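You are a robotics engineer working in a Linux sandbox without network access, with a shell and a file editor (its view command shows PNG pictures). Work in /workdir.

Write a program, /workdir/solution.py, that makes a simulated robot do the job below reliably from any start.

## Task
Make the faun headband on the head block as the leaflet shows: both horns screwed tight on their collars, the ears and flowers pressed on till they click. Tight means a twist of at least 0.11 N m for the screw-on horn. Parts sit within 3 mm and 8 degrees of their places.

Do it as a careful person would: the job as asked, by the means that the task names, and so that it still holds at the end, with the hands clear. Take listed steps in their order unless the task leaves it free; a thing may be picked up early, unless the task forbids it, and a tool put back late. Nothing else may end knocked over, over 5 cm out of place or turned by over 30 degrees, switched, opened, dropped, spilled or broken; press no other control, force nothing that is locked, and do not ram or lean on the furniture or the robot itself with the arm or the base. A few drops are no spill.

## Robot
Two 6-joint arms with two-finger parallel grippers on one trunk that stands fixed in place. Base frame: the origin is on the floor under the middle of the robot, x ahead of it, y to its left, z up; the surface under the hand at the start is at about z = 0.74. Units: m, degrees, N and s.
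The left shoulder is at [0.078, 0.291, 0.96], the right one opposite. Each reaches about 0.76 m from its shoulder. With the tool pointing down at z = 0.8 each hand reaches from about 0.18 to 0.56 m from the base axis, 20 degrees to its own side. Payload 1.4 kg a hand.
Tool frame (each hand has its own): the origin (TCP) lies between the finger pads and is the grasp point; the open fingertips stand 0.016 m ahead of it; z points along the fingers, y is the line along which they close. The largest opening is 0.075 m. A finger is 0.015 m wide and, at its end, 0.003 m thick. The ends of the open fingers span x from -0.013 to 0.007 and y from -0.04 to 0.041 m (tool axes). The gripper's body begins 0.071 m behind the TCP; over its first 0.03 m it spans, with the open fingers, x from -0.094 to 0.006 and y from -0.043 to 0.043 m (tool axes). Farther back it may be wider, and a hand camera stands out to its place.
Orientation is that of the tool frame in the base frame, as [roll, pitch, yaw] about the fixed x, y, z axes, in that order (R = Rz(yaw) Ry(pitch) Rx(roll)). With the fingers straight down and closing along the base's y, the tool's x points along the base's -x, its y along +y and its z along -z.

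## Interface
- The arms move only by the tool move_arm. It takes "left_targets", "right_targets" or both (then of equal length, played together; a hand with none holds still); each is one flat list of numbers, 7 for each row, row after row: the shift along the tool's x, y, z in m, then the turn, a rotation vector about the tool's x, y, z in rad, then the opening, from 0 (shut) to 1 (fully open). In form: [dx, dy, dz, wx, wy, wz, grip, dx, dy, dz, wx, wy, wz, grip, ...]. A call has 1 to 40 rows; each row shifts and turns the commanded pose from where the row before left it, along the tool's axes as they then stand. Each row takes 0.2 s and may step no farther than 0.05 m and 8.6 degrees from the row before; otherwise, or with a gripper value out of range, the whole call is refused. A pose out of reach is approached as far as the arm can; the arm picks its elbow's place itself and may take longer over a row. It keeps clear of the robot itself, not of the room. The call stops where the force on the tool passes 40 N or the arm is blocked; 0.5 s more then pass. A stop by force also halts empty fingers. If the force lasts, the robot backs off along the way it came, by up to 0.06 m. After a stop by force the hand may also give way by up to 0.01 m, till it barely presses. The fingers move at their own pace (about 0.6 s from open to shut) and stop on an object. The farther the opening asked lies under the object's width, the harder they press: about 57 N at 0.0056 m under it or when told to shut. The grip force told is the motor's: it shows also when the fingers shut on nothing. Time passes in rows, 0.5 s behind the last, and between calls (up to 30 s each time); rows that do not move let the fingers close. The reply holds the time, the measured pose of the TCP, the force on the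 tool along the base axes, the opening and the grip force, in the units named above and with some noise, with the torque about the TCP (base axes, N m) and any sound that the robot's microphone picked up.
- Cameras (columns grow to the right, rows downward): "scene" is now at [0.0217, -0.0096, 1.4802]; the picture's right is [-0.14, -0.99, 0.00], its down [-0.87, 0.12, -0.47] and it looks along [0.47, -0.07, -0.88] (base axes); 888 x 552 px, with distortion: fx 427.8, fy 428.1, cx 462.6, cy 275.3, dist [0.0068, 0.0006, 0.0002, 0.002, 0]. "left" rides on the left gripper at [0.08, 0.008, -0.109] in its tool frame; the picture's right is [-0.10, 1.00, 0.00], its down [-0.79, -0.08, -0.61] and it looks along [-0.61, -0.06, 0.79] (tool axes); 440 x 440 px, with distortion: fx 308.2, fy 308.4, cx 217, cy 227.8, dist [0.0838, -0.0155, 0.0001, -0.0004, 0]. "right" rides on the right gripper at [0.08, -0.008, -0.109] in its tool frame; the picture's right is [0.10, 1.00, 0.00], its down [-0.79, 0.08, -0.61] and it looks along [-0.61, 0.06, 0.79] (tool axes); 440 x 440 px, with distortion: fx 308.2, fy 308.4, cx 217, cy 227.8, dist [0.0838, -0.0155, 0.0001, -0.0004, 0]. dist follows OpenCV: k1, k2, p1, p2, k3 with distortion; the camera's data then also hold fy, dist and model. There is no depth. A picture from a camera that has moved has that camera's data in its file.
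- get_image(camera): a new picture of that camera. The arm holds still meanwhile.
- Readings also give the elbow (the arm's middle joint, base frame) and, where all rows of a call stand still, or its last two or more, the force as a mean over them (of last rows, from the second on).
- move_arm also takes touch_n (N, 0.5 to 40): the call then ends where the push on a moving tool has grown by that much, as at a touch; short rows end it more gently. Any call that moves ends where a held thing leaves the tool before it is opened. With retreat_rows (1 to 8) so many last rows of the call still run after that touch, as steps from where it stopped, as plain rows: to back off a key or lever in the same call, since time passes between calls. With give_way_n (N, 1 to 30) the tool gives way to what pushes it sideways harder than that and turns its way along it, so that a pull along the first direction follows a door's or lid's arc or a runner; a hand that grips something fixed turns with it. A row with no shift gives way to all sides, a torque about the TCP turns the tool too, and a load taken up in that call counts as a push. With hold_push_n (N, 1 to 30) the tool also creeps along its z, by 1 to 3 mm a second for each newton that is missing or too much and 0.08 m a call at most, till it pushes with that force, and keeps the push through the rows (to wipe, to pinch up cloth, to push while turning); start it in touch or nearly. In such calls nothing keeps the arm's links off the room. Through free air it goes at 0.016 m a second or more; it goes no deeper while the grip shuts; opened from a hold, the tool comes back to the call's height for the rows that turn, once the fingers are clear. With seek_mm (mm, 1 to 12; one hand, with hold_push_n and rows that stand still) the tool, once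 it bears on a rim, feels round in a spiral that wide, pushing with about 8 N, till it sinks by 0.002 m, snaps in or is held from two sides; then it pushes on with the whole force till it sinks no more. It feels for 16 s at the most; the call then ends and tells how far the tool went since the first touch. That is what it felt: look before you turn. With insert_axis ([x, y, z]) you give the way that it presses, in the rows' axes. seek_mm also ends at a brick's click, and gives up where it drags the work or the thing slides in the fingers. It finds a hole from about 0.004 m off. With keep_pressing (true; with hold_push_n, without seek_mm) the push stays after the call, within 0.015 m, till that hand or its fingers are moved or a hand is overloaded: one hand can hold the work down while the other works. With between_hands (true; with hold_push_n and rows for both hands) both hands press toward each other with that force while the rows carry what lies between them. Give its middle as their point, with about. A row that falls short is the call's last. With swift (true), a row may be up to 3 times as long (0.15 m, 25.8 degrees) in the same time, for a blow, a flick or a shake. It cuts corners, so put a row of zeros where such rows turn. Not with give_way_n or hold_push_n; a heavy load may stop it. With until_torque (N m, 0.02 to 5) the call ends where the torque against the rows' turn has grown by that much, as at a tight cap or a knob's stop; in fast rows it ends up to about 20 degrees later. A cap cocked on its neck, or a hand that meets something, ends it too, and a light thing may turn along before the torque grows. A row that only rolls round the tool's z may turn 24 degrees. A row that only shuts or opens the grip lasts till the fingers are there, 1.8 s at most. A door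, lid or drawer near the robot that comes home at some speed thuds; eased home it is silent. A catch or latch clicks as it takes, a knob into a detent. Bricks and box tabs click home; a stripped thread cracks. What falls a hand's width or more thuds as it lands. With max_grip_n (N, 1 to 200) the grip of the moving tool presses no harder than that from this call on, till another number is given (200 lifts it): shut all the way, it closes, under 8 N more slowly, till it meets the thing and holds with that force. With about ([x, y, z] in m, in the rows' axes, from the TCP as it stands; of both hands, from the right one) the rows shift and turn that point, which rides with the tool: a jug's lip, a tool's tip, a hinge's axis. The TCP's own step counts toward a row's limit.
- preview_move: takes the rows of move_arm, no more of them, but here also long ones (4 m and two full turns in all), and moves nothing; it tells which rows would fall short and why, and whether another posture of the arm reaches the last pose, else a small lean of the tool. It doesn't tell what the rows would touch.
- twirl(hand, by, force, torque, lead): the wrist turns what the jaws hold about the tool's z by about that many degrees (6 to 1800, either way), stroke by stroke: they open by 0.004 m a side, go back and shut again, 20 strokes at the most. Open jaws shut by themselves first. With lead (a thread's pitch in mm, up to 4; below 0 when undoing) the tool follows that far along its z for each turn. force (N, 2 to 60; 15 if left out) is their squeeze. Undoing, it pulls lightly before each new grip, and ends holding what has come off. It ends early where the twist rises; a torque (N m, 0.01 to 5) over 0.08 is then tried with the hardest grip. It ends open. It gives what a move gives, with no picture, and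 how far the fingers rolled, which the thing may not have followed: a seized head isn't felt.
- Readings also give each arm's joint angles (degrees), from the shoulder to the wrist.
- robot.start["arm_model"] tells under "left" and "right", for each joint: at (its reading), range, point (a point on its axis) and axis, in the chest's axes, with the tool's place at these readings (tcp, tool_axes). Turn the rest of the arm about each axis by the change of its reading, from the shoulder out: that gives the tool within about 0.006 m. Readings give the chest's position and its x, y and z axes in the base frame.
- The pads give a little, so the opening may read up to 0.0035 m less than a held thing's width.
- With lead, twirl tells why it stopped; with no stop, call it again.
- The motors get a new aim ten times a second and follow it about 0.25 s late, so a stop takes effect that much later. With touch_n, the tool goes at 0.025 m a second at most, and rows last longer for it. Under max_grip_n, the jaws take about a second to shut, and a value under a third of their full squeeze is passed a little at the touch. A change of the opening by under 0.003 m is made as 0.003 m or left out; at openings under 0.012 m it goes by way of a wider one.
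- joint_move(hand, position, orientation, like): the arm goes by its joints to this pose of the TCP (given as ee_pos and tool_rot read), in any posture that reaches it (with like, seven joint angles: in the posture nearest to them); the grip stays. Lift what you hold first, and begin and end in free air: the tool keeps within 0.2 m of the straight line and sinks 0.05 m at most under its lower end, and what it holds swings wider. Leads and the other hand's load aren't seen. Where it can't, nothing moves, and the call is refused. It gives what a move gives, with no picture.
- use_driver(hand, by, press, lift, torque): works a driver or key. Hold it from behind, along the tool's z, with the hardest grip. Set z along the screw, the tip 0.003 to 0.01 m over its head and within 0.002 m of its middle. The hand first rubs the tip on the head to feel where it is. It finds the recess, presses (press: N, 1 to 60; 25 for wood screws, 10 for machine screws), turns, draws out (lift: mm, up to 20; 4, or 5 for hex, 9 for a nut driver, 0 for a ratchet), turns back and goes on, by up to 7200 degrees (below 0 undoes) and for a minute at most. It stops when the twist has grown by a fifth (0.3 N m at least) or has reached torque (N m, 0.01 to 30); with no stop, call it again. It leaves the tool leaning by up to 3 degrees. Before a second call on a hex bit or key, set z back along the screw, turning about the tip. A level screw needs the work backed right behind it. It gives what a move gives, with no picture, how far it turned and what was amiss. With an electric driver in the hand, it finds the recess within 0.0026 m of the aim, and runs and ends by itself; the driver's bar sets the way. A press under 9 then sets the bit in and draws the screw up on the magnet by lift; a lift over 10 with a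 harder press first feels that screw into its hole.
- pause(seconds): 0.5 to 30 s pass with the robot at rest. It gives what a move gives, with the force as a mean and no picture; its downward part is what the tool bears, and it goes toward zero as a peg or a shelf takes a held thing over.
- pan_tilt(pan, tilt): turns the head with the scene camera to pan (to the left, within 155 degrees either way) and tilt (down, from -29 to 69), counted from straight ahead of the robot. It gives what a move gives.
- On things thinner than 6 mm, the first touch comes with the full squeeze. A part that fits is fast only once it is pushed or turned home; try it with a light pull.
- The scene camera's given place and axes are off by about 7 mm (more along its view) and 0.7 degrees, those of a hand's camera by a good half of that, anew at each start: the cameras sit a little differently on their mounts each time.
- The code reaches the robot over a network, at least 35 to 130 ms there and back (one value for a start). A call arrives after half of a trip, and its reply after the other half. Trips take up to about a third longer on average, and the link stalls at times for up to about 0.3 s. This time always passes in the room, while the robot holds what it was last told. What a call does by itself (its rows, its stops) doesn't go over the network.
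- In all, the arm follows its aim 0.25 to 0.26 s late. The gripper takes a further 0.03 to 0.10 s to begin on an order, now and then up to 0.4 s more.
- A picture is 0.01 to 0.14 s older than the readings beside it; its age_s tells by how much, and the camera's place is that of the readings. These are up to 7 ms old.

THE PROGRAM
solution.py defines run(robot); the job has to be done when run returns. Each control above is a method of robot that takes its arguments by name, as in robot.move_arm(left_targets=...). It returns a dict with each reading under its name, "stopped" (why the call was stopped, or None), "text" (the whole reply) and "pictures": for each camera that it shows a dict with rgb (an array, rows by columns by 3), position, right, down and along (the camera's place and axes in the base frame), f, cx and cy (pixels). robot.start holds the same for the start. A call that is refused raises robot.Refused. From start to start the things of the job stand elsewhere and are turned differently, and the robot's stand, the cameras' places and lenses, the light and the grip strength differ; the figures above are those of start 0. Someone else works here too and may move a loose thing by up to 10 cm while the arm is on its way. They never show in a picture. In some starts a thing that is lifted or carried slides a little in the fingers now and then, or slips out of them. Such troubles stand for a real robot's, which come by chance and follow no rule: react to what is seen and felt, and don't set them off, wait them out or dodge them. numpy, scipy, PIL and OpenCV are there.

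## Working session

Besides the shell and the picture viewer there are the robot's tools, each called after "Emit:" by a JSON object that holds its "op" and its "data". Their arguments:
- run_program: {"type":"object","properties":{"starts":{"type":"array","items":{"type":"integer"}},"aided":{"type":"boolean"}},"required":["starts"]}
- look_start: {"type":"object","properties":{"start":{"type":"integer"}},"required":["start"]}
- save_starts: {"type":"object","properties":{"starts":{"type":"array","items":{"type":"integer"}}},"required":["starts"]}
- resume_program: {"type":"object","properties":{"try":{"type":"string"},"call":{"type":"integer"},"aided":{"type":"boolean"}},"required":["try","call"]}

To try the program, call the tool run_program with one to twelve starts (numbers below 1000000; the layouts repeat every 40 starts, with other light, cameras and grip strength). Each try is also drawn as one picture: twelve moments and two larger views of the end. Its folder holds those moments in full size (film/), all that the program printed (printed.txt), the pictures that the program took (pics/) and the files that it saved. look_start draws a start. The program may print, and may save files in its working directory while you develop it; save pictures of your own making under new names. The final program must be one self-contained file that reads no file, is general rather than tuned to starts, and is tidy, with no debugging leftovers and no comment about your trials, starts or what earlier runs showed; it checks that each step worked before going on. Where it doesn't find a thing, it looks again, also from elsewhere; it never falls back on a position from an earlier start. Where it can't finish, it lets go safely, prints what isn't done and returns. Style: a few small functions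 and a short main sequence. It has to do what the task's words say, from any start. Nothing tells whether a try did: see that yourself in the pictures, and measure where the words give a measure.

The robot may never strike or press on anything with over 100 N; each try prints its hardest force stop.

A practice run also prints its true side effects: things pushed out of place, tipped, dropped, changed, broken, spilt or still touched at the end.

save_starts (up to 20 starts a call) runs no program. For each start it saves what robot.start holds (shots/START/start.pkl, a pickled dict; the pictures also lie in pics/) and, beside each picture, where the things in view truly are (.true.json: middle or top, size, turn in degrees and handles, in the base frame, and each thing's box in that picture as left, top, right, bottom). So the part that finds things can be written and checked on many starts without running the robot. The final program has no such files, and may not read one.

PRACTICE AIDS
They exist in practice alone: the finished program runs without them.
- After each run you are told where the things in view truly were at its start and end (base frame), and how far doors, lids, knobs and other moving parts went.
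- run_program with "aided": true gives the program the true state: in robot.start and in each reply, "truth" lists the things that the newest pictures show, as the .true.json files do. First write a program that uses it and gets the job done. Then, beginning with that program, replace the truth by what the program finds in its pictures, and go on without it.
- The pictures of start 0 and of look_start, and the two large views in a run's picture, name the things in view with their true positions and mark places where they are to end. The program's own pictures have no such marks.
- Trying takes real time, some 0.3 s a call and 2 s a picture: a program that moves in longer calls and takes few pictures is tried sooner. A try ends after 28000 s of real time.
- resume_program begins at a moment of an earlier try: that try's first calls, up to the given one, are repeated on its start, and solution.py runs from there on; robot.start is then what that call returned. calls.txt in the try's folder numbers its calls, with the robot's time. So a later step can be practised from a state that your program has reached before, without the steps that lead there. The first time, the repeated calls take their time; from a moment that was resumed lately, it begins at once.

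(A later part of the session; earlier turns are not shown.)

```bash
cd /workdir && cat src/10_bench.py src/11_plan.py
```

```text
# ---------------------------------------------------------------- looking and getting about

GAZES = np.array([downward(yaw, tilt, roll) for yaw in range(-120, 121, 15) for tilt in range(-30, 61, 15)
                  for roll in (-35, 0, 35)])


class Bench:
    """Both arms, the cameras and all that is known of the things in front of them."""

    def __init__(self, robot):
        self.robot, self.belief = robot, Belief()
        self.arms = [Arm(robot, self.belief, side) for side in ('left', 'right')]
        self.arms[0].other, self.arms[1].other = self.arms[::-1]
        self.scene = Camera(self.belief, None, np.eye(4), spread(0.6, 7), 'scene')
        self.board = Frame(self.belief, None, shift((430, 0, 749)), spread(0, 0), BOARD)
        self.head = Frame(self.belief, self.board, np.eye(4), spread((0.05, 0.05, 0.3), (0.3, 0.3, 0.1)), HEAD)
        self.parts = leaflet(self.head)
        self.band = self.parts[0]

    def solids(self, *without):
        things = [self.board, self.head, *self.arms, *(part for part in self.parts if part.found)]
        links = [link for arm in self.arms if arm not in without for link in arm.links(arm.q)]
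        return [(thing.shape, thing.pose) for thing in things if thing not in without] + links + [(STAND, np.eye(4))]

    def space(self, *without):
        return Space(self.board.pose, self.solids(*without))

    def held(self, arm):
        return next((part for part in self.parts if part.parent is arm), None)

    def go(self, arm, target, opening=None):
        """Takes the tool to a pose by a clear way, with the other arm parked if it is in the way."""
        if not arm.aim_known:
            arm.take_aim()
        part = self.held(arm)
        carried = apply(part.state, part.shape.skin[::len(part.shape.skin) // 150 + 1]) if part else np.zeros((0, 3))
        goal = posture(arm.base, target)
        crowded = Space(self.board.pose @ shift(-500 * Z), arm.other.solids([arm.other.q]))
        if not self.held(arm.other) and crowded.clearance(arm, np.linspace(arm.q, goal, 8)[1:], arm.opening, carried, 15).min() < 15:
            self.park(arm.other)
        space = self.space(arm, part)
        if opening is not None and space.clearance(arm, arm.q[None], opening)[0] > 5:
            arm.fingers(opening)
        arm.follow(space.route(arm, goal, carried), 0.7 if part else 1.0)
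        if opening is not None:
            arm.fingers(opening)

    def park(self, arm):
        goal = np.radians([55 * arm.sign, 0, 90, 75, 0, 0])
        if abs(goal - arm.q).max() > 0.1:
            arm.follow(self.space(arm).route(arm, goal, np.zeros((0, 3))))

    def picture(self, camera):
        return self.robot.get_image(camera=camera.name)['pictures'][camera.name]

    def look(self, camera):
        return self.study(View(self.picture(camera), camera))

    def look_with_both(self):
        return [self.look(arm.camera) for arm in self.arms]

    def study(self, view):
        """Fits all that a picture shows. The view's `shares` tell how well each thing was met."""
        view.balance(self.solids())
        near = [part for part in self.parts if part.found and (view.camera is self.scene or np.linalg.norm(part.centre - view.eye) < 400)]
        for thing in [self.head, self.board, *sorted(near, key=lambda part: part.parent is self.board)]:
            if thing.parent is self.board and thing is not self.head:
                thing.loosen(1, 0.3)
                self.bed(thing)
            share = view.fit(thing, self.solids(thing), 0.75 if thing.parent in self.arms else 0.5)
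            if thing.parent in self.arms and share is not None and share < 0.75:
                thing.slide(1.5)
                share = view.fit(thing, self.solids(thing))
            view.shares[thing] = share
        return view

    def jostle(self):
        """Allows for the head block and the band having given way to a touch."""
        self.head.loosen((0.03, 0.03, 0.4), (0.3, 0.3, 0.02), np.zeros(3))
        if self.band.parent is self.head:
            self.band.loosen((0.4, 1.5, 0.5), (0.4, 0.4, 0.3), np.zeros(3))

    def bed(self, part):
        """Uses the fact that a part lying about touches the board or the table."""
        points = apply(part.state, part.shape.skin)
        heights = points[:, 2] + BOARD_THICK * (abs(points[:, :2]) > BOARD_HALF).any(1)
        k, up = heights.argmin(), part.state[2, :3]
        slope = np.r_[np.cross(part.shape.skin[k], up), up] @ part.slope_from(self.board)
        if abs(heights[k]) < 3:
            self.belief.measure(slope, -heights[k], 0.6)

    def viewpoint(self, arm, target, known=(), distance=(190, 240, 300, 370, 450), subject=None, avoid=()):
        """The cheapest tool pose with a free sight of a point, from another side than the `known` eyes."""
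        tools = np.concatenate([shift(target) @ GAZES @ shift(-apply(arm.camera.state, (0, -0.2 * far, far))) for far in distance])
        q = posture(arm.base, tools)
        tools, q = tools[arm.slack(q) > 8], q[arm.slack(q) > 8]
        rays = apply(tools, arm.camera.state[:3, 3]) - target
        cost = np.linalg.norm(rays, axis=1) / 40 + np.linalg.norm(q - arm.q, axis=1)
        cost -= 6 * unit(rays)[:, 2] * (target[2] < self.board.pose[2, 3] + 50)
        for eye in known:
            cost += 10 * (unit(rays) @ unit(eye - target)) ** 4
        space, solids = Space(self.board.pose, [*self.solids(arm), *avoid]), self.solids(arm, subject)
        for k in np.argsort(cost):
            eye, sight = target + rays[k], np.r_[np.eye(3), -np.eye(3)] * 6 - rays[k]
            if space.clearance(arm, q[k:k + 1], FULL_OPENING, enough=25)[0] >= 25:
                first = np.min([shape.hit(apply(inverse(T), eye), sight @ T[:3, :3])[0] for shape, T in solids], axis=0)
                if (first > 0.93).sum() >= 5:
                    return cost[k], tools[k]
        return NEVER, None

    def peer(self, target, known=(), arms=None, **options):
        """Looks at a point with the hand that suits best, or with the head if no hand has a free sight."""
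        choices = [(*self.viewpoint(arm, target, known, **options), arm) for arm in arms or self.arms if not self.held(arm)]
        cost, tool, arm = min(choices, key=lambda choice: choice[0])
        if cost == NEVER:
            return self.look(self.scene)
        self.go(arm, tool, FULL_OPENING)
        return self.look(arm.camera)

    def find_board(self):
        """Finds the head block, and with it the board, in the head camera's picture."""
        for tilt in (56, 48, 64):
            self.robot.pan_tilt(pan=0, tilt=tilt)
            picture = self.picture(self.scene)
            self.scene.state = camera_pose(picture)
            view, height, shifts = View(picture, self.scene), TABLE + BOARD_THICK + 90, lattice((60, 60, 0), 3)
            ahead, finds = (abs(view.plane(height)[..., :2] - (450, 0)) < 300).all(-1), []
            for pixel in view.blobs(['head'], ahead, 50, 4):
                at = view.at_height(pixel, height) - 90 * Z
                scores = view.match(HEAD, [shift(at)], shifts, np.zeros_like(ahead))[0]
                finds.append(Find(scores.max(), None, shift(at + shifts[scores.argmax()])))
            for find in best(finds, 4):
                self.board.put(None, find.pose, (0.1, 0.1, 1.5), (8, 8, 2))
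                view.balance(self.solids())
                if all((view.fit(thing, self.solids(thing)) or 0) >= 0.5 for thing in (self.head, self.board)):
                    return view
        raise Trouble('the head block is not in sight')

    def find_parts(self, view):
        """Searches a picture for the parts whose places are not known: first the band, which may hide others."""
        for parts in ([self.band], self.parts):
            views, finds = [view.keep(self.solids())], []
            for kind in dict.fromkeys(part.kind for part in parts if not part.found):
                rough = [best(guesses(views, kind, at, 0.7 * kind.shape.radius + 5), 2) for at in leads(views[0], self.board.pose, kind)]
                finds += [refine(views, self.board.pose, find) for find in best(sum(rough, []), 8)]
            self.adopt([find._replace(score=find.score - 0.2 * find.kind.blunders_near(find.pose)) for find in finds])

    def adopt(self, finds):
        """Gives the best finds to the parts that are missing, one to a place."""
        for score, kind, T in best(finds, len(finds)):
            part = next((part for part in self.parts if part.kind is kind and not part.found), None)
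            taken = any(other.found and other.overlaps(kind.shape, T) for other in self.parts)
            if part and score > CONVINCING and not taken:
                part.put(self.board, T, 3, 2.5)
                part.found = True

    def inspect(self, part):
        """Finds out from two sides where a loose part lies, and whether it is not rather one that looks alike."""
        at, views = part.centre, []
        for _ in range(2):
            views.append(self.peer(at, [view.eye for view in views], subject=part).keep(self.solids(part)))
        kinds = dict.fromkeys(other.kind for other in self.parts if not other.done and other.kind.resembles(part.kind))
        rough = [find for kind in kinds for find in guesses(views, kind, ground(self.board.pose, at), 15 + kind.shape.radius / 5)]
        find, = best([refine(views, self.board.pose, find) for find in [Find(0, part.kind, part.pose), *best(rough, 10)]], 1)
        part.found = False
        self.adopt([find])
        if not part.found:
            part.kind.blunders.append(at)
            raise Trouble('it is not where it was')

    def search(self, part):
        """Looks for a part with the head, then with the hands, behind the head block first."""
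        for arm in self.arms:
            self.park(arm)
        view = self.look(self.scene)
        for other in self.parts:
            other.found &= other.parent is not self.board
        self.find_parts(view)
        for x, y in ((130, 0), (60, 130), (60, -130), (-150, 0), (100, 330), (100, -330), (-120, 300), (-120, -300)):
            if not part.found:
                self.find_parts(self.peer(apply(self.board.pose, (x, y, 15)), distance=(300, 370)))
        if not part.found:
            raise Trouble('it is nowhere to be seen')

    def calibrate(self, arm):
        """Learns where the camera sits on the hand, then how far the joints are off, from views of the board."""
        for opening in (15, FULL_OPENING):
            arm.fingers(opening)
            View(self.picture(arm.camera), arm.camera).fit(arm, [])
        eyes = []
        for x, y, distance in ((0, 0, 400), (0, 60, 360), (0, 0, 300), (-60, 300, 300), (60, 220, 300), (0, 40, 260), (0, 0, 260)):
            target = apply(self.board.pose, (x, y * arm.sign, 170 if y < 100 else 30))
            eyes.append(self.peer(target, eyes[-2:], [arm], distance=[distance]).eye)
        self.park(arm)

    def survey(self):
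        for arm in self.arms:
            arm.take_aim()
            arm.follow([np.r_[arm.q[0], np.radians([0, 90, 75]), arm.q[4:]]])
            self.park(arm)
        self.find_parts(self.find_board())
        for arm in self.arms:
            self.calibrate(arm)


# ---------------------------------------------------------------- choosing grasps

Leg = namedtuple('Leg', 'arm grasp end where')


class Planner:
    """Finds the cheapest chain of grasps that takes a part to its seat, by way of the table or the other hand."""

    def __init__(self, bench, part, grasps=None):
        self.bench, self.part, self.grasps = bench, part, grasps or part.kind.grasps
        self.space = bench.space(part, *bench.arms)

    def costs(self, T, rise=LIFT, extra=0.0, space=None):
        """For each arm and grasp, the cost of taking or leaving the part at a pose."""
        tools = T @ self.grasps.tools
        costs = np.zeros((2, 1)) + self.grasps.risks + extra
        for arm, cost in zip(self.bench.arms, costs):
            slack, gaps = np.full(len(cost), 90.0), np.full(len(cost), 7.0)
            stops = [(np.eye(4), shift(-back * Z)) for back in (0, 12, BACK)] + [(shift(rise * Z), np.eye(4))]
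            for up, back in stops:
                left = np.flatnonzero(cost < NEVER)
                q = posture(arm.base, up @ tools[left] @ back)
                slack[left] = np.minimum(slack[left], arm.slack(q))
                q, left = q[slack[left] > 2], left[slack[left] > 2]
                clear = (space or self.space).clearance(arm, q, self.grasps.widths[left] + SPARE, enough=7, skim=5)
                gaps[left] = np.minimum(gaps[left], clear)
                cost[(gaps < 0.3) | (slack <= 2)] = NEVER
            cost += 8 / (gaps.clip(0) + 0.7) + 150 / slack.clip(2) ** 2
        return costs

    def seats(self):
        """The poses in which the part may be set on, and their costs. A horn needs room for its first turn."""
        part = self.part
        seats = [part.seat @ turn(Z, yaw) for yaw in (range(0, 360, 15) if part.kind.turns or part.shape is HORN else [0])]
        costs = np.array([self.costs(part.host.pose @ seat, part.stem + 15, self.grasps.fitting) for seat in seats])
        if part.shape is HORN:
            costs = np.maximum.reduce([np.roll(costs, k, 0) for k in range(3)])
            costs[1:] += 60
        return seats, costs

    def spots(self):
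        """Two free points of the board on either side."""
        for side in (1, -1):
            spots = apply(self.bench.board.pose, [(x, y * side, 0) for x in range(-100, 41, 20) for y in range(140, 381, 20)])
            free = self.space.tree.query(spots)[0].clip(None, min(self.part.shape.radius, 70) + 15)
            inward = np.linalg.norm(spots[:, :2] - (370, 150 * side), axis=1)
            for _ in range(2):
                spot = spots[(free - inward / 15).argmax()]
                free[np.linalg.norm(spots - spot, axis=1) < 70] = 0
                yield spot

    def rests(self):
        """Poses in which the part may be set down and stays as it is set."""
        part = self.part
        downs = [-part.pose[2, :3]] if part.shape is HORN else part.kind.downs[:part.kind.steady]
        for spot, down in itertools.product(self.spots(), downs):
            for T in part.kind.lying(down, spot, 30):
                feet = apply(inverse(self.bench.board.pose) @ T, part.shape.points)
                gap = self.space.tree.query(apply(T, part.shape.skin[::5]), distance_upper_bound=6)[0].min()
                if gap > 6 and (abs(feet[feet[:, 2] < 4, :2]) < BOARD_HALF - 3).all():
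                    yield T

    def refuge(self):
        """The lowest pose in which a badly held part can be left on the board."""
        part, arm = self.part, self.part.parent
        turned = GAZES @ part.state
        centres, lowest = apply(turned, part.shape.centre), apply(turned, part.shape.points)[..., 2].min(1)
        turned[:, :3, 3] -= np.c_[centres[:, :2], lowest]
        places = np.concatenate([shift(spot) @ turned for spot in self.spots()])
        q = posture(arm.base, places @ inverse(part.state))
        free = (arm.slack(q) > 15) & (self.space.clearance(arm, q, arm.opening + SPARE) > 1)
        if not free.any():
            raise Trouble('it cannot be set down')
        return places[free][apply(places[free], part.shape.centre)[:, 2].argmin()]

    def touch(self):
        """The arm and the tool pose that suit the part best where it is."""
        costs = self.costs(self.part.pose, 10)
        if costs.min() == NEVER:
            raise Trouble('no hand reaches it')
        a, g = np.unravel_index(costs.argmin(), costs.shape)
        return self.bench.arms[a], self.grasps.tools[g]

    def meetings(self):
        """Poses in the air, over the board, in which the part may pass from hand to hand."""
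        x, y, z = self.bench.board.pose[:3, 3]
        at = np.clip(x, 370, 440), y - np.copysign(130, y), z + 230
        return [pose(R, at - R @ self.part.shape.centre) for R in Rotation.random(250, random_state=0).as_matrix()]

    def regrasps(self, totals, stations):
        """For each station the costs after passing it, and for each grasp the one before."""
        for T, costs, where in stations:
            arrive = totals + costs
            if where == 'table':
                yield arrive.min() + costs + 3, np.broadcast_to(arrive.argmin(), totals.shape), T, where
            for giver, cost in enumerate(arrive if where == 'air' else []):
                held = np.flatnonzero(cost < NEVER)
                if len(held):
                    passed = cost[held, None] + self.part.kind.crowding[held]
                    reached = passed.min(0) + costs + 3
                    reached[giver] = NEVER
                    yield reached, np.tile(held[passed.argmin(0)] + giver * len(cost), (2, 1)), T, where

    def beginnings(self, grasp):
        """The costs of the first grasps: the given one if the part is to stay in its hand, else any new one."""
        part, holds = self.part, np.array([self.part.parent is arm for arm in self.bench.arms])
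        if grasp is not None:
            self.grasps = self.grasps._replace(tools=self.grasps.tools.copy())
            self.grasps.tools[grasp] = inverse(part.state)
            return np.where(np.outer(holds, np.arange(len(self.grasps.tools)) == grasp), 0, NEVER)
        if holds.any():
            return self.costs(part.pose, 0, np.where(holds, NEVER, 0)[:, None], self.bench.space(part, part.parent.other))
        return self.costs(part.pose, extra=part.misses)

    def plan(self, grasp=None):
        """The legs of the best way."""
        arms, totals, (seats, endings) = self.bench.arms, self.beginnings(grasp), self.seats()
        ways, best, stations = np.full(totals.shape, None), (NEVER, []), None
        for count in range(4):
            seat, a, g = np.unravel_index((totals + endings).argmin(), endings.shape)
            if totals[a, g] + endings[seat, a, g] < best[0]:
                best = totals[a, g] + endings[seat, a, g], [*(ways[a, g] or []), Leg(arms[a], g, seats[seat], 'seat')]
            if best[0] < endings.min() + 10 + 8 * count or count == 3:
                break
            stations = stations or [*[(T, self.costs(T), 'table') for T in self.rests()],
                                    *[(T, self.costs(T, 0), 'air') for T in self.meetings() if self.part.shape is not COLLAR]]
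            before = ways.copy()
            for reached, source, T, where in list(self.regrasps(totals, stations)):
                for a, g in np.argwhere(reached < totals):
                    came = np.unravel_index(source[a, g], totals.shape)
                    ways[a, g] = [*(before[came] or []), Leg(arms[came[0]], came[1], T, where)]
                totals = np.minimum(totals, reached)
        if not best[1]:
            raise Trouble('no grasp takes it to its seat')
        return best[1]
```

```bash
cd /workdir && cat src/12_make.py devtail.py t4.py mk.sh s1.py vw.py ed.py
```

```text
# ---------------------------------------------------------------- handling the parts

TURNING_GRIP, TURNING_GAP = 10, 48


def yaw_of(T):
    return np.degrees(np.arctan2(T[1, 0], T[0, 0]))


class Maker(Bench):
    def grab(self, part):
        """Takes a part from the table or from the other hand."""
        arm, grasp, *_ = Planner(self, part).plan()[0]
        tool, width, giver = part.kind.grasps.tools[grasp], part.kind.grasps.widths[grasp], part.parent
        self.go(arm, part.pose @ tool @ shift(-BACK * Z), width + SPARE)
        if not self.look(arm.camera).shows(part) and giver is not arm.other:
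            raise Trouble('it is not where it was')
        arm.line(part.pose @ tool @ shift(-3 * Z))
        self.look(arm.camera)
        arm.settle(part.pose @ tool, PAD, (1, 1, 0.7), 2, 5)
        arm.fingers(0, part.kind.squeeze)
        if not max(width - 6, 1) < arm.opening < width + 4:
            self.let_go(arm, width)
            raise Trouble('the fingers missed it')
        part.ride_on(arm)
        part.grasp = grasp
        if giver is arm.other:
            self.let_go(giver)
            self.park(giver)
        else:
            arm.line(shift(LIFT * Z) @ arm.pose)
        part.state = shift(-Y * apply(part.state @ tool, PAD)) @ part.state
        part.loosen(3, 1)
        self.check_hold(arm, part)

    def let_go(self, arm, width=None):
        arm.fingers((width or arm.opening + 1.5) + SPARE)
        arm.line(arm.pose @ shift(-BACK * Z))

    def check_hold(self, arm, part):
        if arm.opening < 1:
            raise Trouble('it slipped out of the fingers')
        part.slide()
        self.look(arm.camera)

    def carry(self, arm, part):
        """Takes a held part to its seat, or to where it is gripped anew."""
        try:
            *_, end, where = Planner(self, part).plan(part.grasp)[0]
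        except Trouble:
            end, where = Planner(self, part).refuge(), 'table'
        if where == 'seat':
            self.set_on(arm, part, end)
        elif where == 'table':
            self.set_down(arm, part, end)
        else:
            self.go(arm, end @ inverse(part.state))
            self.check_hold(arm, part)
            self.peer(part.centre, [arm.camera.pose[:3, 3]], subject=part)
            self.grab(part)

    def set_down(self, arm, part, place):
        self.go(arm, shift(LIFT * Z) @ place @ inverse(part.state))
        self.check_hold(arm, part)
        arm.line(shift(-Z) @ place @ inverse(part.state), 0.15)
        part.ride_on(self.board)
        part.loosen(6, 2)
        self.let_go(arm)

    def set_on(self, arm, part, seat):
        arm.heard = ''
        self.lower(arm, part, seat)
        if part.shape is HORN:
            self.first_turn(arm, part)
        elif part.kind.top and part.kind.turns:
            self.press(arm, part, 10 * Z)
        part.fast = arm.clicked
        part.ride_on(part.host)
        self.let_go(arm)
        self.confirm(part)

    def lower(self, arm, part, seat):
        """Lowers the held part onto its pin while the other hand watches."""
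        def above(rise):
            return part.host.pose @ shift(rise * Z) @ seat @ inverse(part.state)
        self.go(arm, above(part.stem + 15))
        self.check_hold(arm, part)
        tip = apply(part.host.pose @ seat, CROWN + 25 * Z if part is self.band else part.stem * Z)
        later = arm.solids(posture(arm.base, np.array([above(0), above(0) @ shift(-BACK * Z)])))
        self.peer(tip, [arm.camera.pose[:3, 3]], subject=part, avoid=later)
        for _ in range(4):
            arm.line(above(part.stem + 4), 0.15)
            for _ in range(3):
                self.look_with_both()
                before = arm.q
                if arm.settle(above(part.stem + 2), part.state[:3, 3]) and before is arm.q:
                    break
            arm.line(above(part.kind.proud - 1), 0.08)
            self.jostle()
            part.loosen(2, 1)
            self.look_with_both()
            if part.on_pin:
                return
        raise Trouble('it does not go onto its pin')

    def press(self, arm, part, point):
        """Pushes harder and harder, toward the band's feet so that it stays upright, till there is a click."""
        at = apply(self.band.offset @ part.seat, point)
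        way = self.head.pose[:3, :3] @ unit(at.clip((-8, -70, 0), (8, 70, 0)) - at)
        for force in (14, 22, 30, 34):
            if not arm.clicked:
                arm.push(apply(inverse(arm.pose) @ part.pose, point), force * way)

    def poke(self, part):
        """Presses a part home with the shut fingertips."""
        arm, tool = Planner(self, part, part.kind.unhindered(touches(part.kind.top * Z))).touch()
        arm.heard = ''
        self.go(arm, part.pose @ shift(10 * Z) @ tool @ shift(-15 * Z), 0)
        self.look(arm.camera)
        arm.line(part.pose @ shift(3 * Z) @ tool)
        self.look(arm.camera)
        arm.settle(part.pose @ shift(2 * Z) @ tool, PAD, 1, 3, 5)
        arm.line(part.pose @ shift(-1.5 * Z) @ tool, 0.08)
        self.press(arm, part, part.kind.top * Z)
        part.fast = arm.clicked
        arm.line(part.pose @ shift(10 * Z) @ tool @ shift(-15 * Z))

    def upright(self, horn):
        """A horn's seat as it is when the band stands straight."""
        return self.head.pose @ self.band.seat @ horn.seat

    def first_turn(self, arm, horn):
        """Starts the thread, so that the horn stays on when the fingers open."""
        self.park(arm.other)
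        swings = np.array([turn(horn.pose[:3, 2], -degrees, horn.pose[:3, 3]) @ arm.pose for degrees in range(5, 91, 5)])
        free = np.minimum.accumulate(self.within_reach(arm, swings, self.space(arm, horn), 3))
        if free[0]:
            arm.follow(posture(arm.base, swings[free]), 0.6, -2 * Z)

    def within_reach(self, arm, tools, space, slack):
        """At which tool poses there is room for the hand to open and to draw back."""
        there, back = posture(arm.base, np.array([tools, tools @ shift(-BACK * Z)]))
        gaps = np.minimum(space.clearance(arm, there, TURNING_GAP), space.clearance(arm, back, TURNING_GAP))
        return (arm.slack(there) > slack) & (arm.slack(back) > 0) & (gaps > 3)

    def arc(self, horn):
        """The arm and the tool poses, in the seat's frame, of the longest swing round a horn."""
        space, arcs = self.space(horn, *self.arms), []
        for arm, tilt in itertools.product(self.arms, (78, 84, 90)):
            tools = np.array([shift(19 * Z) @ downward(yaw, tilt) @ shift(-PAD) for yaw in range(130, -131, -5)])
            free = self.within_reach(arm, self.upright(horn) @ tools, space, 7)
            arcs += [(arm, tools[run[free[run]]]) for run in np.split(np.arange(len(tools)), np.flatnonzero(~free))]
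        arm, tools = max(arcs, key=lambda arc: len(arc[1]))
        if len(tools) < 6:
            raise Trouble('there is no room to turn it')
        return arm, tools

    def straddle(self, arm, horn, tool):
        self.go(arm, self.band.pose @ horn.seat @ tool @ shift(-BACK * Z), TURNING_GAP)
        self.look(arm.camera)
        arm.line(self.band.pose @ horn.seat @ tool)
        self.look(arm.camera)

    def screw(self, horn):
        """Turns a horn stroke by stroke, till it is down on its collar and no longer follows the fingers."""
        arm, tools = self.arc(horn)
        stroke = 5 * (len(tools) - 1)
        self.park(arm.other)
        self.straddle(arm, horn, tools[0])
        for _ in range(int((THREAD + 3) * 360 / stroke)):
            arm.settle(self.band.pose @ horn.seat @ tools[0], PAD, 1.2, 2, 3)
            arm.fingers(0, TURNING_GRIP)
            path = posture(arm.base, self.upright(horn) @ tools)
            with suppress(Trouble):
                arm.follow(path[1:], 0.8, -3 * Z, until_torque=0.2)
            twist = arm.twist
            arm.fingers(TURNING_GAP)
            arm.follow(path[np.linalg.norm(path - arm.q, axis=1).argmin()::-1])
            if self.turn_of(horn, arm.camera, stroke) < 15 and twist > 0.15 and horn.offset[2, 3] < 2:
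                horn.fast = True
                break
        arm.line(arm.pose @ shift(-BACK * Z))

    def turn_of(self, horn, camera, most):
        """Sees how far a horn has turned on its stud."""
        view, before = View(self.picture(camera), camera), yaw_of(horn.state)
        poses = [self.band.pose @ horn.seat @ shift(horn.offset[2, 3] * Z) @ turn(Z, before - d) for d in range(0, most + 10, 5)]
        horn.put(self.band, view.search(HORN, poses, 8, view.covered(self.solids(horn), horn))[1], (1, 1, 6), 0.5)
        self.jostle()
        if not self.study(view).shows(horn):
            raise Trouble('it is not on its stud')
        return (before - yaw_of(horn.state) + 90) % 360 - 90

    def confirm(self, part):
        """Looks whether a part sits as it should, now that the hand is off it."""
        part.loosen(2, 1.5)
        self.jostle()
        views = self.look_with_both()
        if not any(view.shows(part) for view in views):
            part.found = self.peer(part.centre, [view.eye for view in views], subject=part).shows(part)
        part.done = part.found and part.on_pin and (part.fast or not part.kind.proud)

    def advance(self, part):
        """Does the next thing that a part needs."""
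        if not part.found:
            self.search(part)
        elif part.parent in self.arms:
            self.carry(part.parent, part)
        elif part.on_pin:
            if part.kind.proud and not part.fast:
                (self.screw if part.shape is HORN else self.poke)(part)
            self.confirm(part)
        else:
            self.inspect(part)
            self.grab(part)

    def recover(self):
        """Draws the hands out of tight places and notes what they have lost."""
        for arm in self.arms:
            part = self.held(arm)
            if part and arm.opening < 1:
                part.ride_on(self.board)
                part.found, part = False, None
            with suppress(Trouble):
                if part:
                    arm.line(shift(LIFT * Z) @ arm.pose)
                elif self.space(arm).clearance(arm, arm.q[None], arm.opening)[0] < 8:
                    self.let_go(arm)
        self.jostle()

    def fit_on(self, part):
        setbacks = 0
        for _ in range(40):
            if part.done:
                return
            try:
                self.advance(part)
            except Trouble as trouble:
                print(f'{part.name}: {trouble}')
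                self.recover()
                setbacks += 1
                if setbacks > 8:
                    break
        raise Trouble(f'the {part.name} could not be fitted')


# ================================================================ development only
import pickle as _pk, time as _time, os as _os, traceback as _tb, zlib as _zl
np.set_printoptions(precision=2, suppress=True, linewidth=200)
class DEV: t=0; calls=0; pics=0; log=None; rec=None; bench=None; t0=_time.time(); truth=None; out='.'
def say(*a):
    if DEV.log is None: DEV.log=open(DEV.out+'/log.txt','w')
    print(f'[{DEV.t:6.1f} c{DEV.calls}]',*[round(float(x),2) if isinstance(x,(float,np.floating)) else x for x in a],file=DEV.log,flush=True)
def nm(x): return getattr(x,'name','board' if x.shape is BOARD else 'head')
class Spy:
    def __init__(s,robot): s.r=robot; s.start=robot.start; s.Refused=robot.Refused; DEV.rec=open('rec.pkl','wb'); _pk.dump(robot.start,DEV.rec)
    def __getattr__(s,name):
        def f(**kw):
            DEV.calls+=1
            try: r=getattr(s.r,name)(**kw)
            except s.Refused as e: say('REFUSED',name,e); _pk.dump((name,kw,str(e)),DEV.rec); raise
            DEV.t=r.get('t',DEV.t); DEV.last=r if name!='get_image' else getattr(DEV,'last',None); _pk.dump((name,kw,r),DEV.rec); DEV.rec.flush()
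            if name=='get_image': DEV.pics+=1; DEV.truth=r.get('truth')
            else:
                odd=[l for l in r['text'].splitlines() if not l.startswith(('t:','left_','right_','chest','head pan','right joints allow','left joints allow'))]
                if odd or r['stopped']: say('  TEXT',name,r['stopped'],odd)
            return r
        return f
def overlay(b,v,sc=2):
    im=cv2.resize((255*(v.rgb[:,:,::-1]/255)**0.75).astype(np.uint8),None,fx=sc,fy=sc,interpolation=cv2.INTER_CUBIC)
    for t in [b.board,b.head,*b.arms,*[p for p in b.parts if p.found]]:
        _,uv,n,ln,*_=v.outline(t.shape,t.pose,b.solids(t)); sh=getattr(v,'shares',{}).get(t,1)
        for p,nn,l in zip(uv,n,ln):
            d=nn[::-1]*[1,-1]*min(l,4)/4
            cv2.line(im,tuple(((p-d+.5)*sc*16-8).astype(int)),tuple(((p+d+.5)*sc*16-8).astype(int)),(255,255,0) if sh is None or sh>=.4 else (0,0,255),1,cv2.LINE_AA,4)
    return np.ascontiguousarray(im if v.camera is b.scene else im[::-1,::-1])
def snap(b,v,tag=''):
    cv2.imwrite(f'{DEV.out}/o{DEV.pics:03d}{tag}.jpg',overlay(b,v),[1,85])
def wrap(cls,name,after=None,before=None):
    old=getattr(cls,name)
    def new(s,*a,**k):
        m=before(s,*a,**k) if before else None
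        r=old(s,*a,**k)
        if after: after(s,r,m,*a,**k)
        return r
    setattr(cls,name,new)
def tw(T): t=to_twist(T); return np.r_[np.degrees(t[:3]),t[3:]].round(1)
def _look(s,v,m,*a,**k):
    cam=v.camera
    say(f' pic{DEV.pics}',cam.name,'fix',tw(inverse(m)@inverse(s.board.pose)@(cam.parent or cam).pose),' '.join(f'{nm(t).replace("left ","L").replace("right ","R")}:{x:.2f}' for t,x in v.shares.items() if x is not None)); snap(s,v)
    whole=v.paint(s.solids()); got={}
    for t,x in v.shares.items():
        if (x or 0)>0.65:
            own=v.paint([(t.shape,t.pose)])
            for c in set(t.shape.colours):
                px=(v.tones-cam.tint)[(cv2.erode(np.uint8((own==NUMBER[c])&(whole==own)),np.ones((3,3)))>0)&(v.valid>0)]
                if len(px)>8: got[str(c)]=px[np.random.default_rng(0).integers(len(px),size=40)]
    _pk.dump((cam.name,got),open(DEV.out+'/tones.pkl','ab'))
wrap(Bench,'study',_look,lambda s,v:inverse(s.board.pose)@(v.camera.parent or v.camera).pose)
wrap(Bench,'adopt',lambda s,r,m,fs:say(' adopt',[(p.name,*p.centre.round().tolist(),round(angle(p.pose[:3,2],Z))) for p in m if p.found],'missing',[p.name for p in m if not p.found],'top',max([f.score for f in fs],default=0)),lambda s,fs:[p for p in s.parts if not p.found])
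wrap(Bench,'find_parts',lambda s,r,m,v:snap(s,v,'f'))
def _settle(s,r,m,T,point=(0,0,0),*a,**k): say('  settle',s.name,r,DEV.calls-m,apply(T,point)-apply(s.pose,point),tw(T@inverse(s.pose))[:3])
wrap(Arm,'settle',_settle,lambda *a,**k:DEV.calls)
def save(b,tag):
    fr=b.belief.frames; skip=('belief','robot','shape','kind','other','camera','span','host')
    _pk.dump((b.belief.cov,[{k:(fr.index(v) if k=='parent' and v else v) for k,v in f.__dict__.items() if k not in skip} for f in fr]),open(f'{DEV.out}/ck{DEV.calls}.pkl','wb')); say('CHECKPOINT',tag)
def restore(b,path):
    b.belief.cov,ds=_pk.load(open(path,'rb')); fr=b.belief.frames
    for f,d in zip(fr,ds):
        f.__dict__.update({k:v for k,v in d.items() if k not in('seat','stem','misses')}); f.parent=None if d['parent'] is None else fr[d['parent']]
    for a in b.arms: a.shape=hand_shape(round(a.opening*4)/4)
NAMES={'headband':'vine headband','collar':'moss collar','horn':'screw-on horn','left ear':'left faun ear','right ear':'right faun ear','pink rose':'pink rose','daisy':'white daisy','sunflower':'yellow sunflower','red rose':'red rose'}
def tname(p): return [v for k,v in NAMES.items() if p.name.endswith(k)][0]
def seeded(b,v,things):
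    things=[t for t in things if 'centre' in t]
    h=[t for t in things if t['name'] in('head block','headband board')]
    M=b.board.pose@shift(-1e3*np.r_[h[0]['centre'][:2],.749]) if h else np.eye(4)
    for p in b.parts:
        c=[t for t in things if t['name']==tname(p)]
        if c: things=[t for t in things if t['centre']!=c[0]['centre']]; b.spot(v,p,apply(M,1e3*np.array(c[0]['centre'])),120 if p is b.band else 30)
NAMES={'headband':'vine headband','collar':'moss collar','horn':'screw-on horn','left ear':'left faun ear','right ear':'right faun ear','pink rose':'pink rose','daisy':'white daisy','sunflower':'yellow sunflower','red rose':'red rose'}
def tname(p): return [v for k,v in NAMES.items() if p.name.endswith(k)][0]
def seeded(b,v):
    things=sorted([t for t in DEV.truth+b.robot.start['truth'] if 'centre' in t],key=lambda t:-t['centre'][1])
    h=[t for t in things if t['name'] in('head block','headband board')]
    M=b.board.pose@shift(-1e3*np.r_[h[0]['centre'][:2],.749]) if h else np.eye(4)
    for p in b.parts:
        c=[t for t in things if t['name']==tname(p)]
        if c:
            things=[t for t in things if t['centre']!=c[0]['centre']]; at=apply(M,1e3*np.array(c[0]['centre']))
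            if p.kind.turns: p.put(b.board,shift(at-p.shape.centre),10,3); p.found=True
            else: b.spot(v,p,at,120 if p is b.band else 30)
    snap(b,v,'f')
def resumed(robot,run,call):
    import glob
    d=sorted(glob.glob('/workdir/runs/%s*'%run),key=len)[0]
    class R: pass
    r=R(); r.start=_pk.load(open(d+'/rec.pkl','rb')); r.Refused=robot.Refused
    s=Spy(r); s.r=robot; b=Maker(s); restore(b,f'{d}/ck{call}.pkl'); DEV.calls=call; return b
def off(p): T=p.offset; return np.r_[np.degrees(T[:2,2]),yaw_of(T),T[:3,3]].round(1)
wrap(Arm,'fingers',lambda s,r,m,*a,**k:a[0]==0 and say('  fingers',s.name,a,'->',s.opening,DEV.last[s.name+'_finger_force']))
wrap(Planner,'plan',lambda s,r,m,*a,**k:say('PLAN',s.part.name,' | '.join(f'{l.arm.name} w{s.grasps.widths[l.grasp]} {s.grasps.tools[l.grasp][:3,2]} {l.where}' for l in r),round(yaw_of(r[-1].end))))
def _state(tag): return lambda s,r,m,*a,**k:say(tag,[p for p in a if isinstance(p,Part)][0].name,r,off([p for p in a if isinstance(p,Part)][0]),'band',off(s.band),'head',tw(s.head.state)[2:5])
for _n in('lower','confirm','turn_of','press','poke'): wrap(Maker,_n,_state(_n.upper()))
wrap(Maker,'grab',lambda s,r,m,p:say('GRABBED',p.name,p.parent.name,tw(p.kind.grasps.tools[p.grasp]@p.state)))
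wrap(Maker,'look_with_both',lambda s,r,m:[say('   off',off(p)) for p in s.parts if p.parent in s.arms])
wrap(Arm,'follow',lambda s,r,m,*a,**k:len(a)>2 and say('  twist',s.twist,DEV.last[s.name+'_ft_force']))
def _push(s,*a,**k): DEV.pushing=True; return s.pose
def _pushed(s,r,m,pt,f,*a,**k): DEV.pushing=False; say('  pushed',f,apply(s.pose,pt)-apply(m,pt),tw(s.pose@inverse(m))[:3],s.heard)
wrap(Arm,'push',_pushed,_push); DEV.pushing=False
wrap(Arm,'send',lambda s,r,m,*a,**k:DEV.pushing and say('   force',DEV.last[s.name+'_ft_force']))
_print=print
def print(*a,**k):
    if 'file' in k: return _print(*a,**k)
    say('PRINT',*a,[f.name for f in _tb.extract_tb(__import__('sys').exc_info()[2]) if f.name!='new'][2:]); _print(*a)
Bench.find_parts=seeded
def run(robot):
    b=Maker(Spy(robot))
    try:
        b.survey(); save(b,'survey')
        for p in b.parts:
            b.fit_on(p); save(b,p.name)
    except Exception: say(_tb.format_exc()); _print(_tb.format_exc()[-100:])
    _print(_time.time()-DEV.t0,_time.process_time(),DEV.pics)
cd /workdir; cat src/*.py devtail.py $1 > solution.py
# unaided search in the first head picture of the collected runs
from h1 import *
for s in range(int(sys.argv[1]),int(sys.argv[2])):
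    V=load_views(s); d=[d for d in V if d['cam']=='scene'][0]; t0=time.time()
    for p in b.parts: p.found=False
    v=setup(b,d); F=[]; old=b.adopt; b.adopt=lambda fs:(F.extend(fs),old(fs)); b.find_parts(v); del b.adopt
    h=[t for x in V for t in x['truth'] or [] if t['name']=='head block' and 'centre' in t][0]; M=b.board.pose@shift(-1e3*np.r_[h['centre'][:2],.749])
    T=[(t['name'],apply(M,1e3*np.array(t['centre']))) for t in d['truth'] if t['name'] in KIND and 'centre' in t]; out=[]; sc=[]
    for p in b.parts:
        if not p.found: out.append('MISSING '+p.name); continue
        score=max(f.score for f in F if np.allclose(f.pose,p.pose)); n,at=min(T,key=lambda t:np.linalg.norm(t[1]-p.centre)); e=np.linalg.norm(at-p.centre)
        if n!=tname(p) or e>12: out.append(f'{p.name}->{n} e{e:.0f} s{score:.2f}'); ims.append(draw(v.keep(b.solids(p)),p.shape,p.pose,p.shape.radius+15))
        else: sc.append((round(score,2),p.name))
    for n,at in T:
        if not any(p.found and tname(p)==n and np.linalg.norm(at-p.centre)<12 for p in b.parts):
            out.append(f'lost {n} {max([f.score for f in F if f.kind is KIND[n] and np.linalg.norm(apply(f.pose,f.kind.shape.centre)-at)<12],default=-1):.2f}'); ims.append(crop(v,at,KIND[n].shape.radius+15,150))
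    false=max([f.score for f in F if min(np.linalg.norm(apply(f.pose,f.kind.shape.centre)-at) for n,at in T)>45 and f.kind.shape is not BAND],default=0)
    print(s,len(T),f'{time.time()-t0:.0f}s min {min(sc)[0]} {min(sc)[1]} false {false:.2f} |',' | '.join(out),flush=True)
if ims: mont(ims[:60],10)
from lib import *
def load_views(s):
    f=open(sorted(glob.glob(f'/workdir/runs/*_start{s}/views.pkl'))[-1],'rb'); out=[]
    while True:
        try: out.append(pickle.load(f))
        except EOFError: return out
_B=[]
def bench():
    if not _B: _B.append(Maker(Replay('008')))
    return _B[0]
def setup(b,d):
    b.board.state=d['board']; b.head.state=inverse(d['board'])@d['head']
    for a,(q,o) in zip(b.arms,d['arms']): a.read=q; a.correct(0*a.state,np.zeros(42)); a.opening=o; a.shape=hand_shape(round(o*4)/4)
    cam={c.name:c for c in (b.scene,*[a.camera for a in b.arms])}[d['cam']]
    cam.state=inverse(cam.parent.pose)@d['pose'] if cam.parent else d['pose']; cam.tint=np.float32(d['tint']-d.get('old',1)*0.4*d['tint'][2]*Y)
    return View(d['pic'],cam)
def groups(V):
    g={}
    for d in V:
        if isinstance(d['tag'],tuple): g.setdefault((d['tag'][0],*d['tag'][1].round(1)),[]).append(d)
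    return g
def crop(v,at,half,n,im=None,sc=1):
    uv,z=v.project(at); h=half*v.f[0]/z
    im=(255*(v.rgb[:,:,::-1]/255)**0.75).astype(np.uint8) if im is None else im
    k=n/(2*h*sc); M=np.float32([[-k,0,n/2+k*((uv[0]+.5)*sc-.5)],[0,-k,n/2+k*((uv[1]+.5)*sc-.5)]])
    return cv2.warpAffine(im,M,(n,n),flags=cv2.INTER_CUBIC)
import glob
def sub(f,a,b):
    f=glob.glob('/workdir/src/%s*'%f)[0] if f[:2].isdigit() else '/workdir/'+f
    s=open(f).read(); assert s.count(a)==1,(f,s.count(a),a); open(f,'w').write(s.replace(a,b))
def between(f,a,b,new):
    f=glob.glob('/workdir/src/%s*'%f)[0] if f[:2].isdigit() else '/workdir/'+f
    s=open(f).read(); assert s.count(a)==1,(f,s.count(a),a); i=s.index(a); j=s.index(b,i+1) if b else len(s); open(f,'w').write(s[:i]+new+s[j:])
```

```bash
cd /workdir && cat h1.py lib.py t5.py; sed -i "s/'\/workdir\/src\/%s\*'%f/'\/workdir\/src\/%s_*'%f/" ed.py; cat ed.py | head -3; ls runs | tail -20; du -sh runs; df -h /workdir | tail -1
```

```text
# multi-view search on the collected close views; keeps the fits
from vw import *
from mont import mont
b=bench(); KIND={tname(p):p.kind for p in b.parts}; ims=[]
try: FITS=pickle.load(open('fits.pkl','rb'))
except Exception: FITS={}
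def draw(v,shape,T,half,n=150):
    im=cv2.resize((255*(v.rgb[:,:,::-1]/255)**0.75).astype(np.uint8),None,fx=2,fy=2,interpolation=cv2.INTER_CUBIC)
    for p in v.outline(shape,T,v.solids).pixels: cv2.circle(im,tuple(((p+.5)*32-8).astype(int)),12,(255,255,0),-1,cv2.LINE_AA,4)
    return crop(v,apply(T,shape.centre),half,n,im,2)
if __name__=='__main__':
  for s in range(int(sys.argv[1]),int(sys.argv[2])):
    V=load_views(s); out=[]
    for k,ds in groups(V).items():
        if not any(o in k[0] for o in sys.argv[3].split(',')): continue
        kind,at=KIND[k[0]],np.array(k[1:]); views=[setup(b,d).keep(b.solids()) for d in ds[:2]]; t0=time.time()
        tr=min([t for d in V for t in d['truth'] or [] if t['name']==k[0] and 'centre' in t],key=lambda t:np.linalg.norm(np.array(t['centre'])*1e3-at))
        g=best(guesses(views,kind,ground(b.board.pose,at)+(3,-4,0),15),10); R=[(refine(views,b.board.pose,f),DEV.parts) for f in g]; i=np.argmax([r[0].score for r in R]); f,(c,sh)=R[i]
        FITS[(s,*k)]=f.pose,f.score; err=apply(f.pose,kind.shape.centre)-at; tilt=angle(f.pose[:3,2],Z)
        bad=f.score<float(os.environ.get('TH',.35)) or np.linalg.norm(err)>6
        if bad or os.environ.get('ALL'):
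            print(s,k[0],f'rank{i} g{g[0].score:.2f} s{f.score:.2f} c{c:.2f}',np.round(sh,2),err.round(1),'tilt',tilt.round(),tr.get('tilt'),f'{time.time()-t0:.1f}s'); ims+=[draw(v,kind.shape,f.pose,kind.shape.radius*1.3) for v in views]
        else: out.append(f'{f.score:.2f}')
    print(s,*out)
  pickle.dump(FITS,open('fits.pkl','wb'))
  if ims: mont(ims[:60],10)
import glob,pickle,sys,time,os
exec(''.join(open(f).read() for f in sorted(glob.glob('/workdir/src/*.py')))+open('/workdir/devtail.py').read())
DEV.out='/workdir/v'
def rundir(r): return sorted(glob.glob('/workdir/runs/%s*'%r),key=len)[0]
def records(r):
    f=open(rundir(r)+'/rec.pkl','rb'); out=[]
    while True:
        try: out.append(pickle.load(f))
        except EOFError: return out
class Replay:
    Refused=RuntimeError
    def __init__(s,r,first=0): s.rec=records(r); s.start=s.rec[0]; s.k=first
    def __getattr__(s,name):
        def f(**kw):
            s.k+=1; n,k,r=s.rec[s.k]; assert n==name,(s.k,n,name); return r
        return f
Bench.find_parts=seeded
SEEN={}; DEV.tag=None
def _keep(s,v,m,*a):
    for t in DEV.truth or []:
        if 'centre' in t: SEEN[(t['name'],round(t['centre'][0],2),round(t['centre'][1],2))]=t
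    _pk.dump(dict(old=0,pic=DEV.pic,cam=v.camera.name,pose=v.camera.pose,tint=v.camera.tint,board=s.board.pose,head=s.head.pose,arms=[(a.q,a.opening) for a in s.arms],truth=DEV.truth,tag=DEV.tag,shares=[v.shares[s.head],v.shares[s.board]]),open('views.pkl','ab'))
wrap(Bench,'picture',lambda s,r,m,*a:setattr(DEV,'pic',r)); wrap(Bench,'study',_keep)
def run(robot):
    b=Maker(Spy(robot))
    try:
        b.survey(); DEV.tag='scene'; b.look(b.scene)
        h=[t for t in SEEN.values() if t['name'] in('head block','headband board')]
        M=b.board.pose@shift(-1e3*np.r_[h[0]['centre'][:2],.749]); done=[]
        for rep in range(2):
          for t in sorted(SEEN.values(),key=lambda t:-t['centre'][1]):
            at=apply(M,1e3*np.array(t['centre']))
            if t['name'] not in NAMES.values() or any(n==t['name'] and np.linalg.norm(at-a)<8 for n,a in done): continue
            done.append((t['name'],at)); eyes=[]; DEV.tag=(t['name'],at)
            sub=min([p for p in b.parts if p.found],key=lambda p:np.linalg.norm(p.centre-at))
            for k in range(3 if 'horn' in t['name'] else 2):
                try: eyes.append(b.peer(at,eyes,subject=sub).eye)
                except Trouble as e: print(e); b.recover()
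        for a in b.arms: b.park(a)
        robot.pan_tilt(pan=150,tilt=-20)
    except Exception: say(_tb.format_exc()); _print(_tb.format_exc()[-100:])
    _print(round(_time.time()-DEV.t0),round(_time.process_time()),DEV.pics)
import glob
def sub(f,a,b):
    f=glob.glob('/workdir/src/%s_*'%f)[0] if f[:2].isdigit() else '/workdir/'+f
015_start0
016_start0
017_start0
017_start1
018_start0
018_start1
018_start22
018_start8
019_start0
019_start1
019_start10
019_start11
019_start2
019_start3
019_start4
019_start5
019_start6
019_start7
019_start8
019_start9
2.0G	runs
/dev/vda        252G  6.6G   75G   9% /
```

View /workdir/start0/pics/000_scene.png

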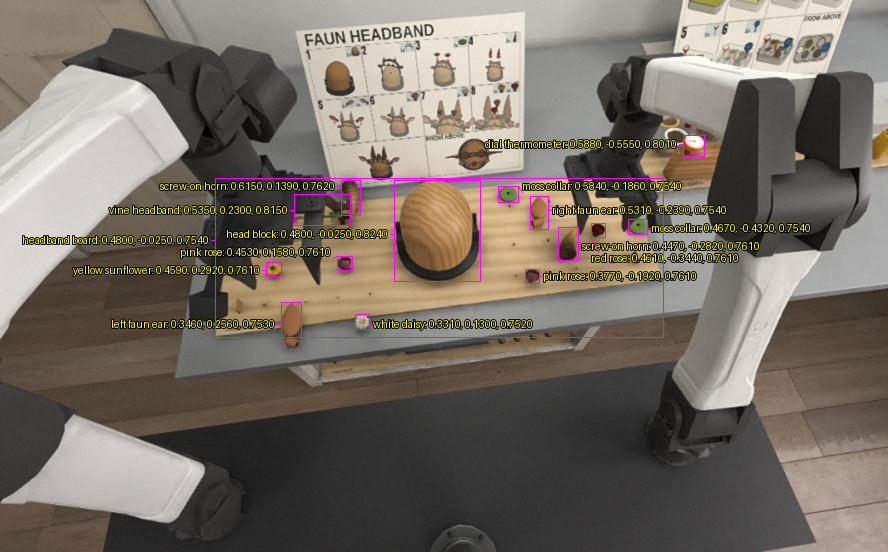

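```bash
cd /workdir && cat mont.py; (python s1.py 0 6 > v/s1a.txt; cp v/m.jpg v/ma.jpg 2>/dev/null) ; cat v/s1a.txt; ls -t v | head
```

```text
import sys,cv2,numpy as np,glob,os
def mont(ims,cols,out='/workdir/v/m.png'):
    h=max(i.shape[0] for i in ims); w=max(i.shape[1] for i in ims)
    rows=-(-len(ims)//cols); M=np.zeros((rows*h,cols*w,3),np.uint8)
    for k,i in enumerate(ims): M[k//cols*h:k//cols*h+i.shape[0],k%cols*w:k%cols*w+i.shape[1]]=i
    cv2.imwrite(out,M)
if __name__=='__main__':
    # mont.py run cols scale ids...
    d=glob.glob('/workdir/runs/%s*'%sys.argv[1])[0]; cols=int(sys.argv[2]); sc=float(sys.argv[3])
    fs=sorted(glob.glob(d+'/pics/*.png'),key=lambda f:int(os.path.basename(f).split('_')[0]))
    sel=[]
    for a in sys.argv[4:]:
        lo,hi=(a.split('-')+[a])[:2] if '-' in a else (a,a)
        sel+=[f for f in fs if int(lo)<=int(os.path.basename(f).split('_')[0])<=int(hi)]
    ims=[]
    for f in sel:
        i=cv2.imread(f)
        if 'scene' not in f: i=cv2.rotate(i,cv2.ROTATE_180)
        else: i=i[56:496,224:664]
        if os.environ.get('CROP'):
            x0,y0,x1,y1=map(int,os.environ['CROP'].split(',')); i=i[y0:y1,x0:x1]
        i=cv2.resize(i,None,fx=sc,fy=sc,interpolation=cv2.INTER_CUBIC if sc>1 else cv2.INTER_AREA)
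        if os.environ.get('GAM'): i=(255*(i/255)**float(os.environ['GAM'])).astype(np.uint8)
        cv2.putText(i,os.path.basename(f)[:-4],(4,14),0,0.45,(0,255,255),1); ims.append(i)
    mont(ims,cols)
0 13 15s min 0.28 sunflower false 0.27 | left daisy->left faun ear e109 s0.20 | MISSING right daisy | lost white daisy -1.00 | lost white daisy -1.00
1 13 14s min 0.4 sunflower false 0.34 | MISSING left daisy | MISSING right daisy | lost white daisy -1.00 | lost white daisy -1.00
2 13 14s min 0.4 sunflower false 0.28 | right horn->screw-on horn e24 s0.43 | right ear->left faun ear e3 s0.62 | left daisy->white daisy e198 s0.28 | right daisy->yellow sunflower e207 s0.24 | lost screw-on horn -1.00 | lost right faun ear 0.49 | lost white daisy -1.00 | lost white daisy -1.00
3 12 14s min 0.48 red rose false 0.34 | left pink rose->pink rose e13 s0.56 | MISSING right pink rose | left daisy->screw-on horn e230 s0.21 | right daisy->screw-on horn e100 s0.21 | sunflower->moss collar e16 s0.31 | lost white daisy -1.00 | lost white daisy -1.00 | lost pink rose -1.00 | lost yellow sunflower 0.25
4 13 13s min 0.53 headband false 0.37 | MISSING right collar | right pink rose->pink rose e14 s0.68 | left daisy->yellow sunflower e141 s0.25 | right daisy->screw-on horn e126 s0.21 | lost moss collar 0.00 | lost white daisy -1.00 | lost white daisy -1.00 | lost pink rose -1.00
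5 13 16s min 0.43 right daisy false 0.23 | MISSING right collar | MISSING right pink rose | lost moss collar -1.00 | lost pink rose -1.00
m.png
s1a.txt
log.txt
o000f.jpg
load.txt
m1.png
tones.pkl
o505.jpg
rec.pkl
o504.jpg
```

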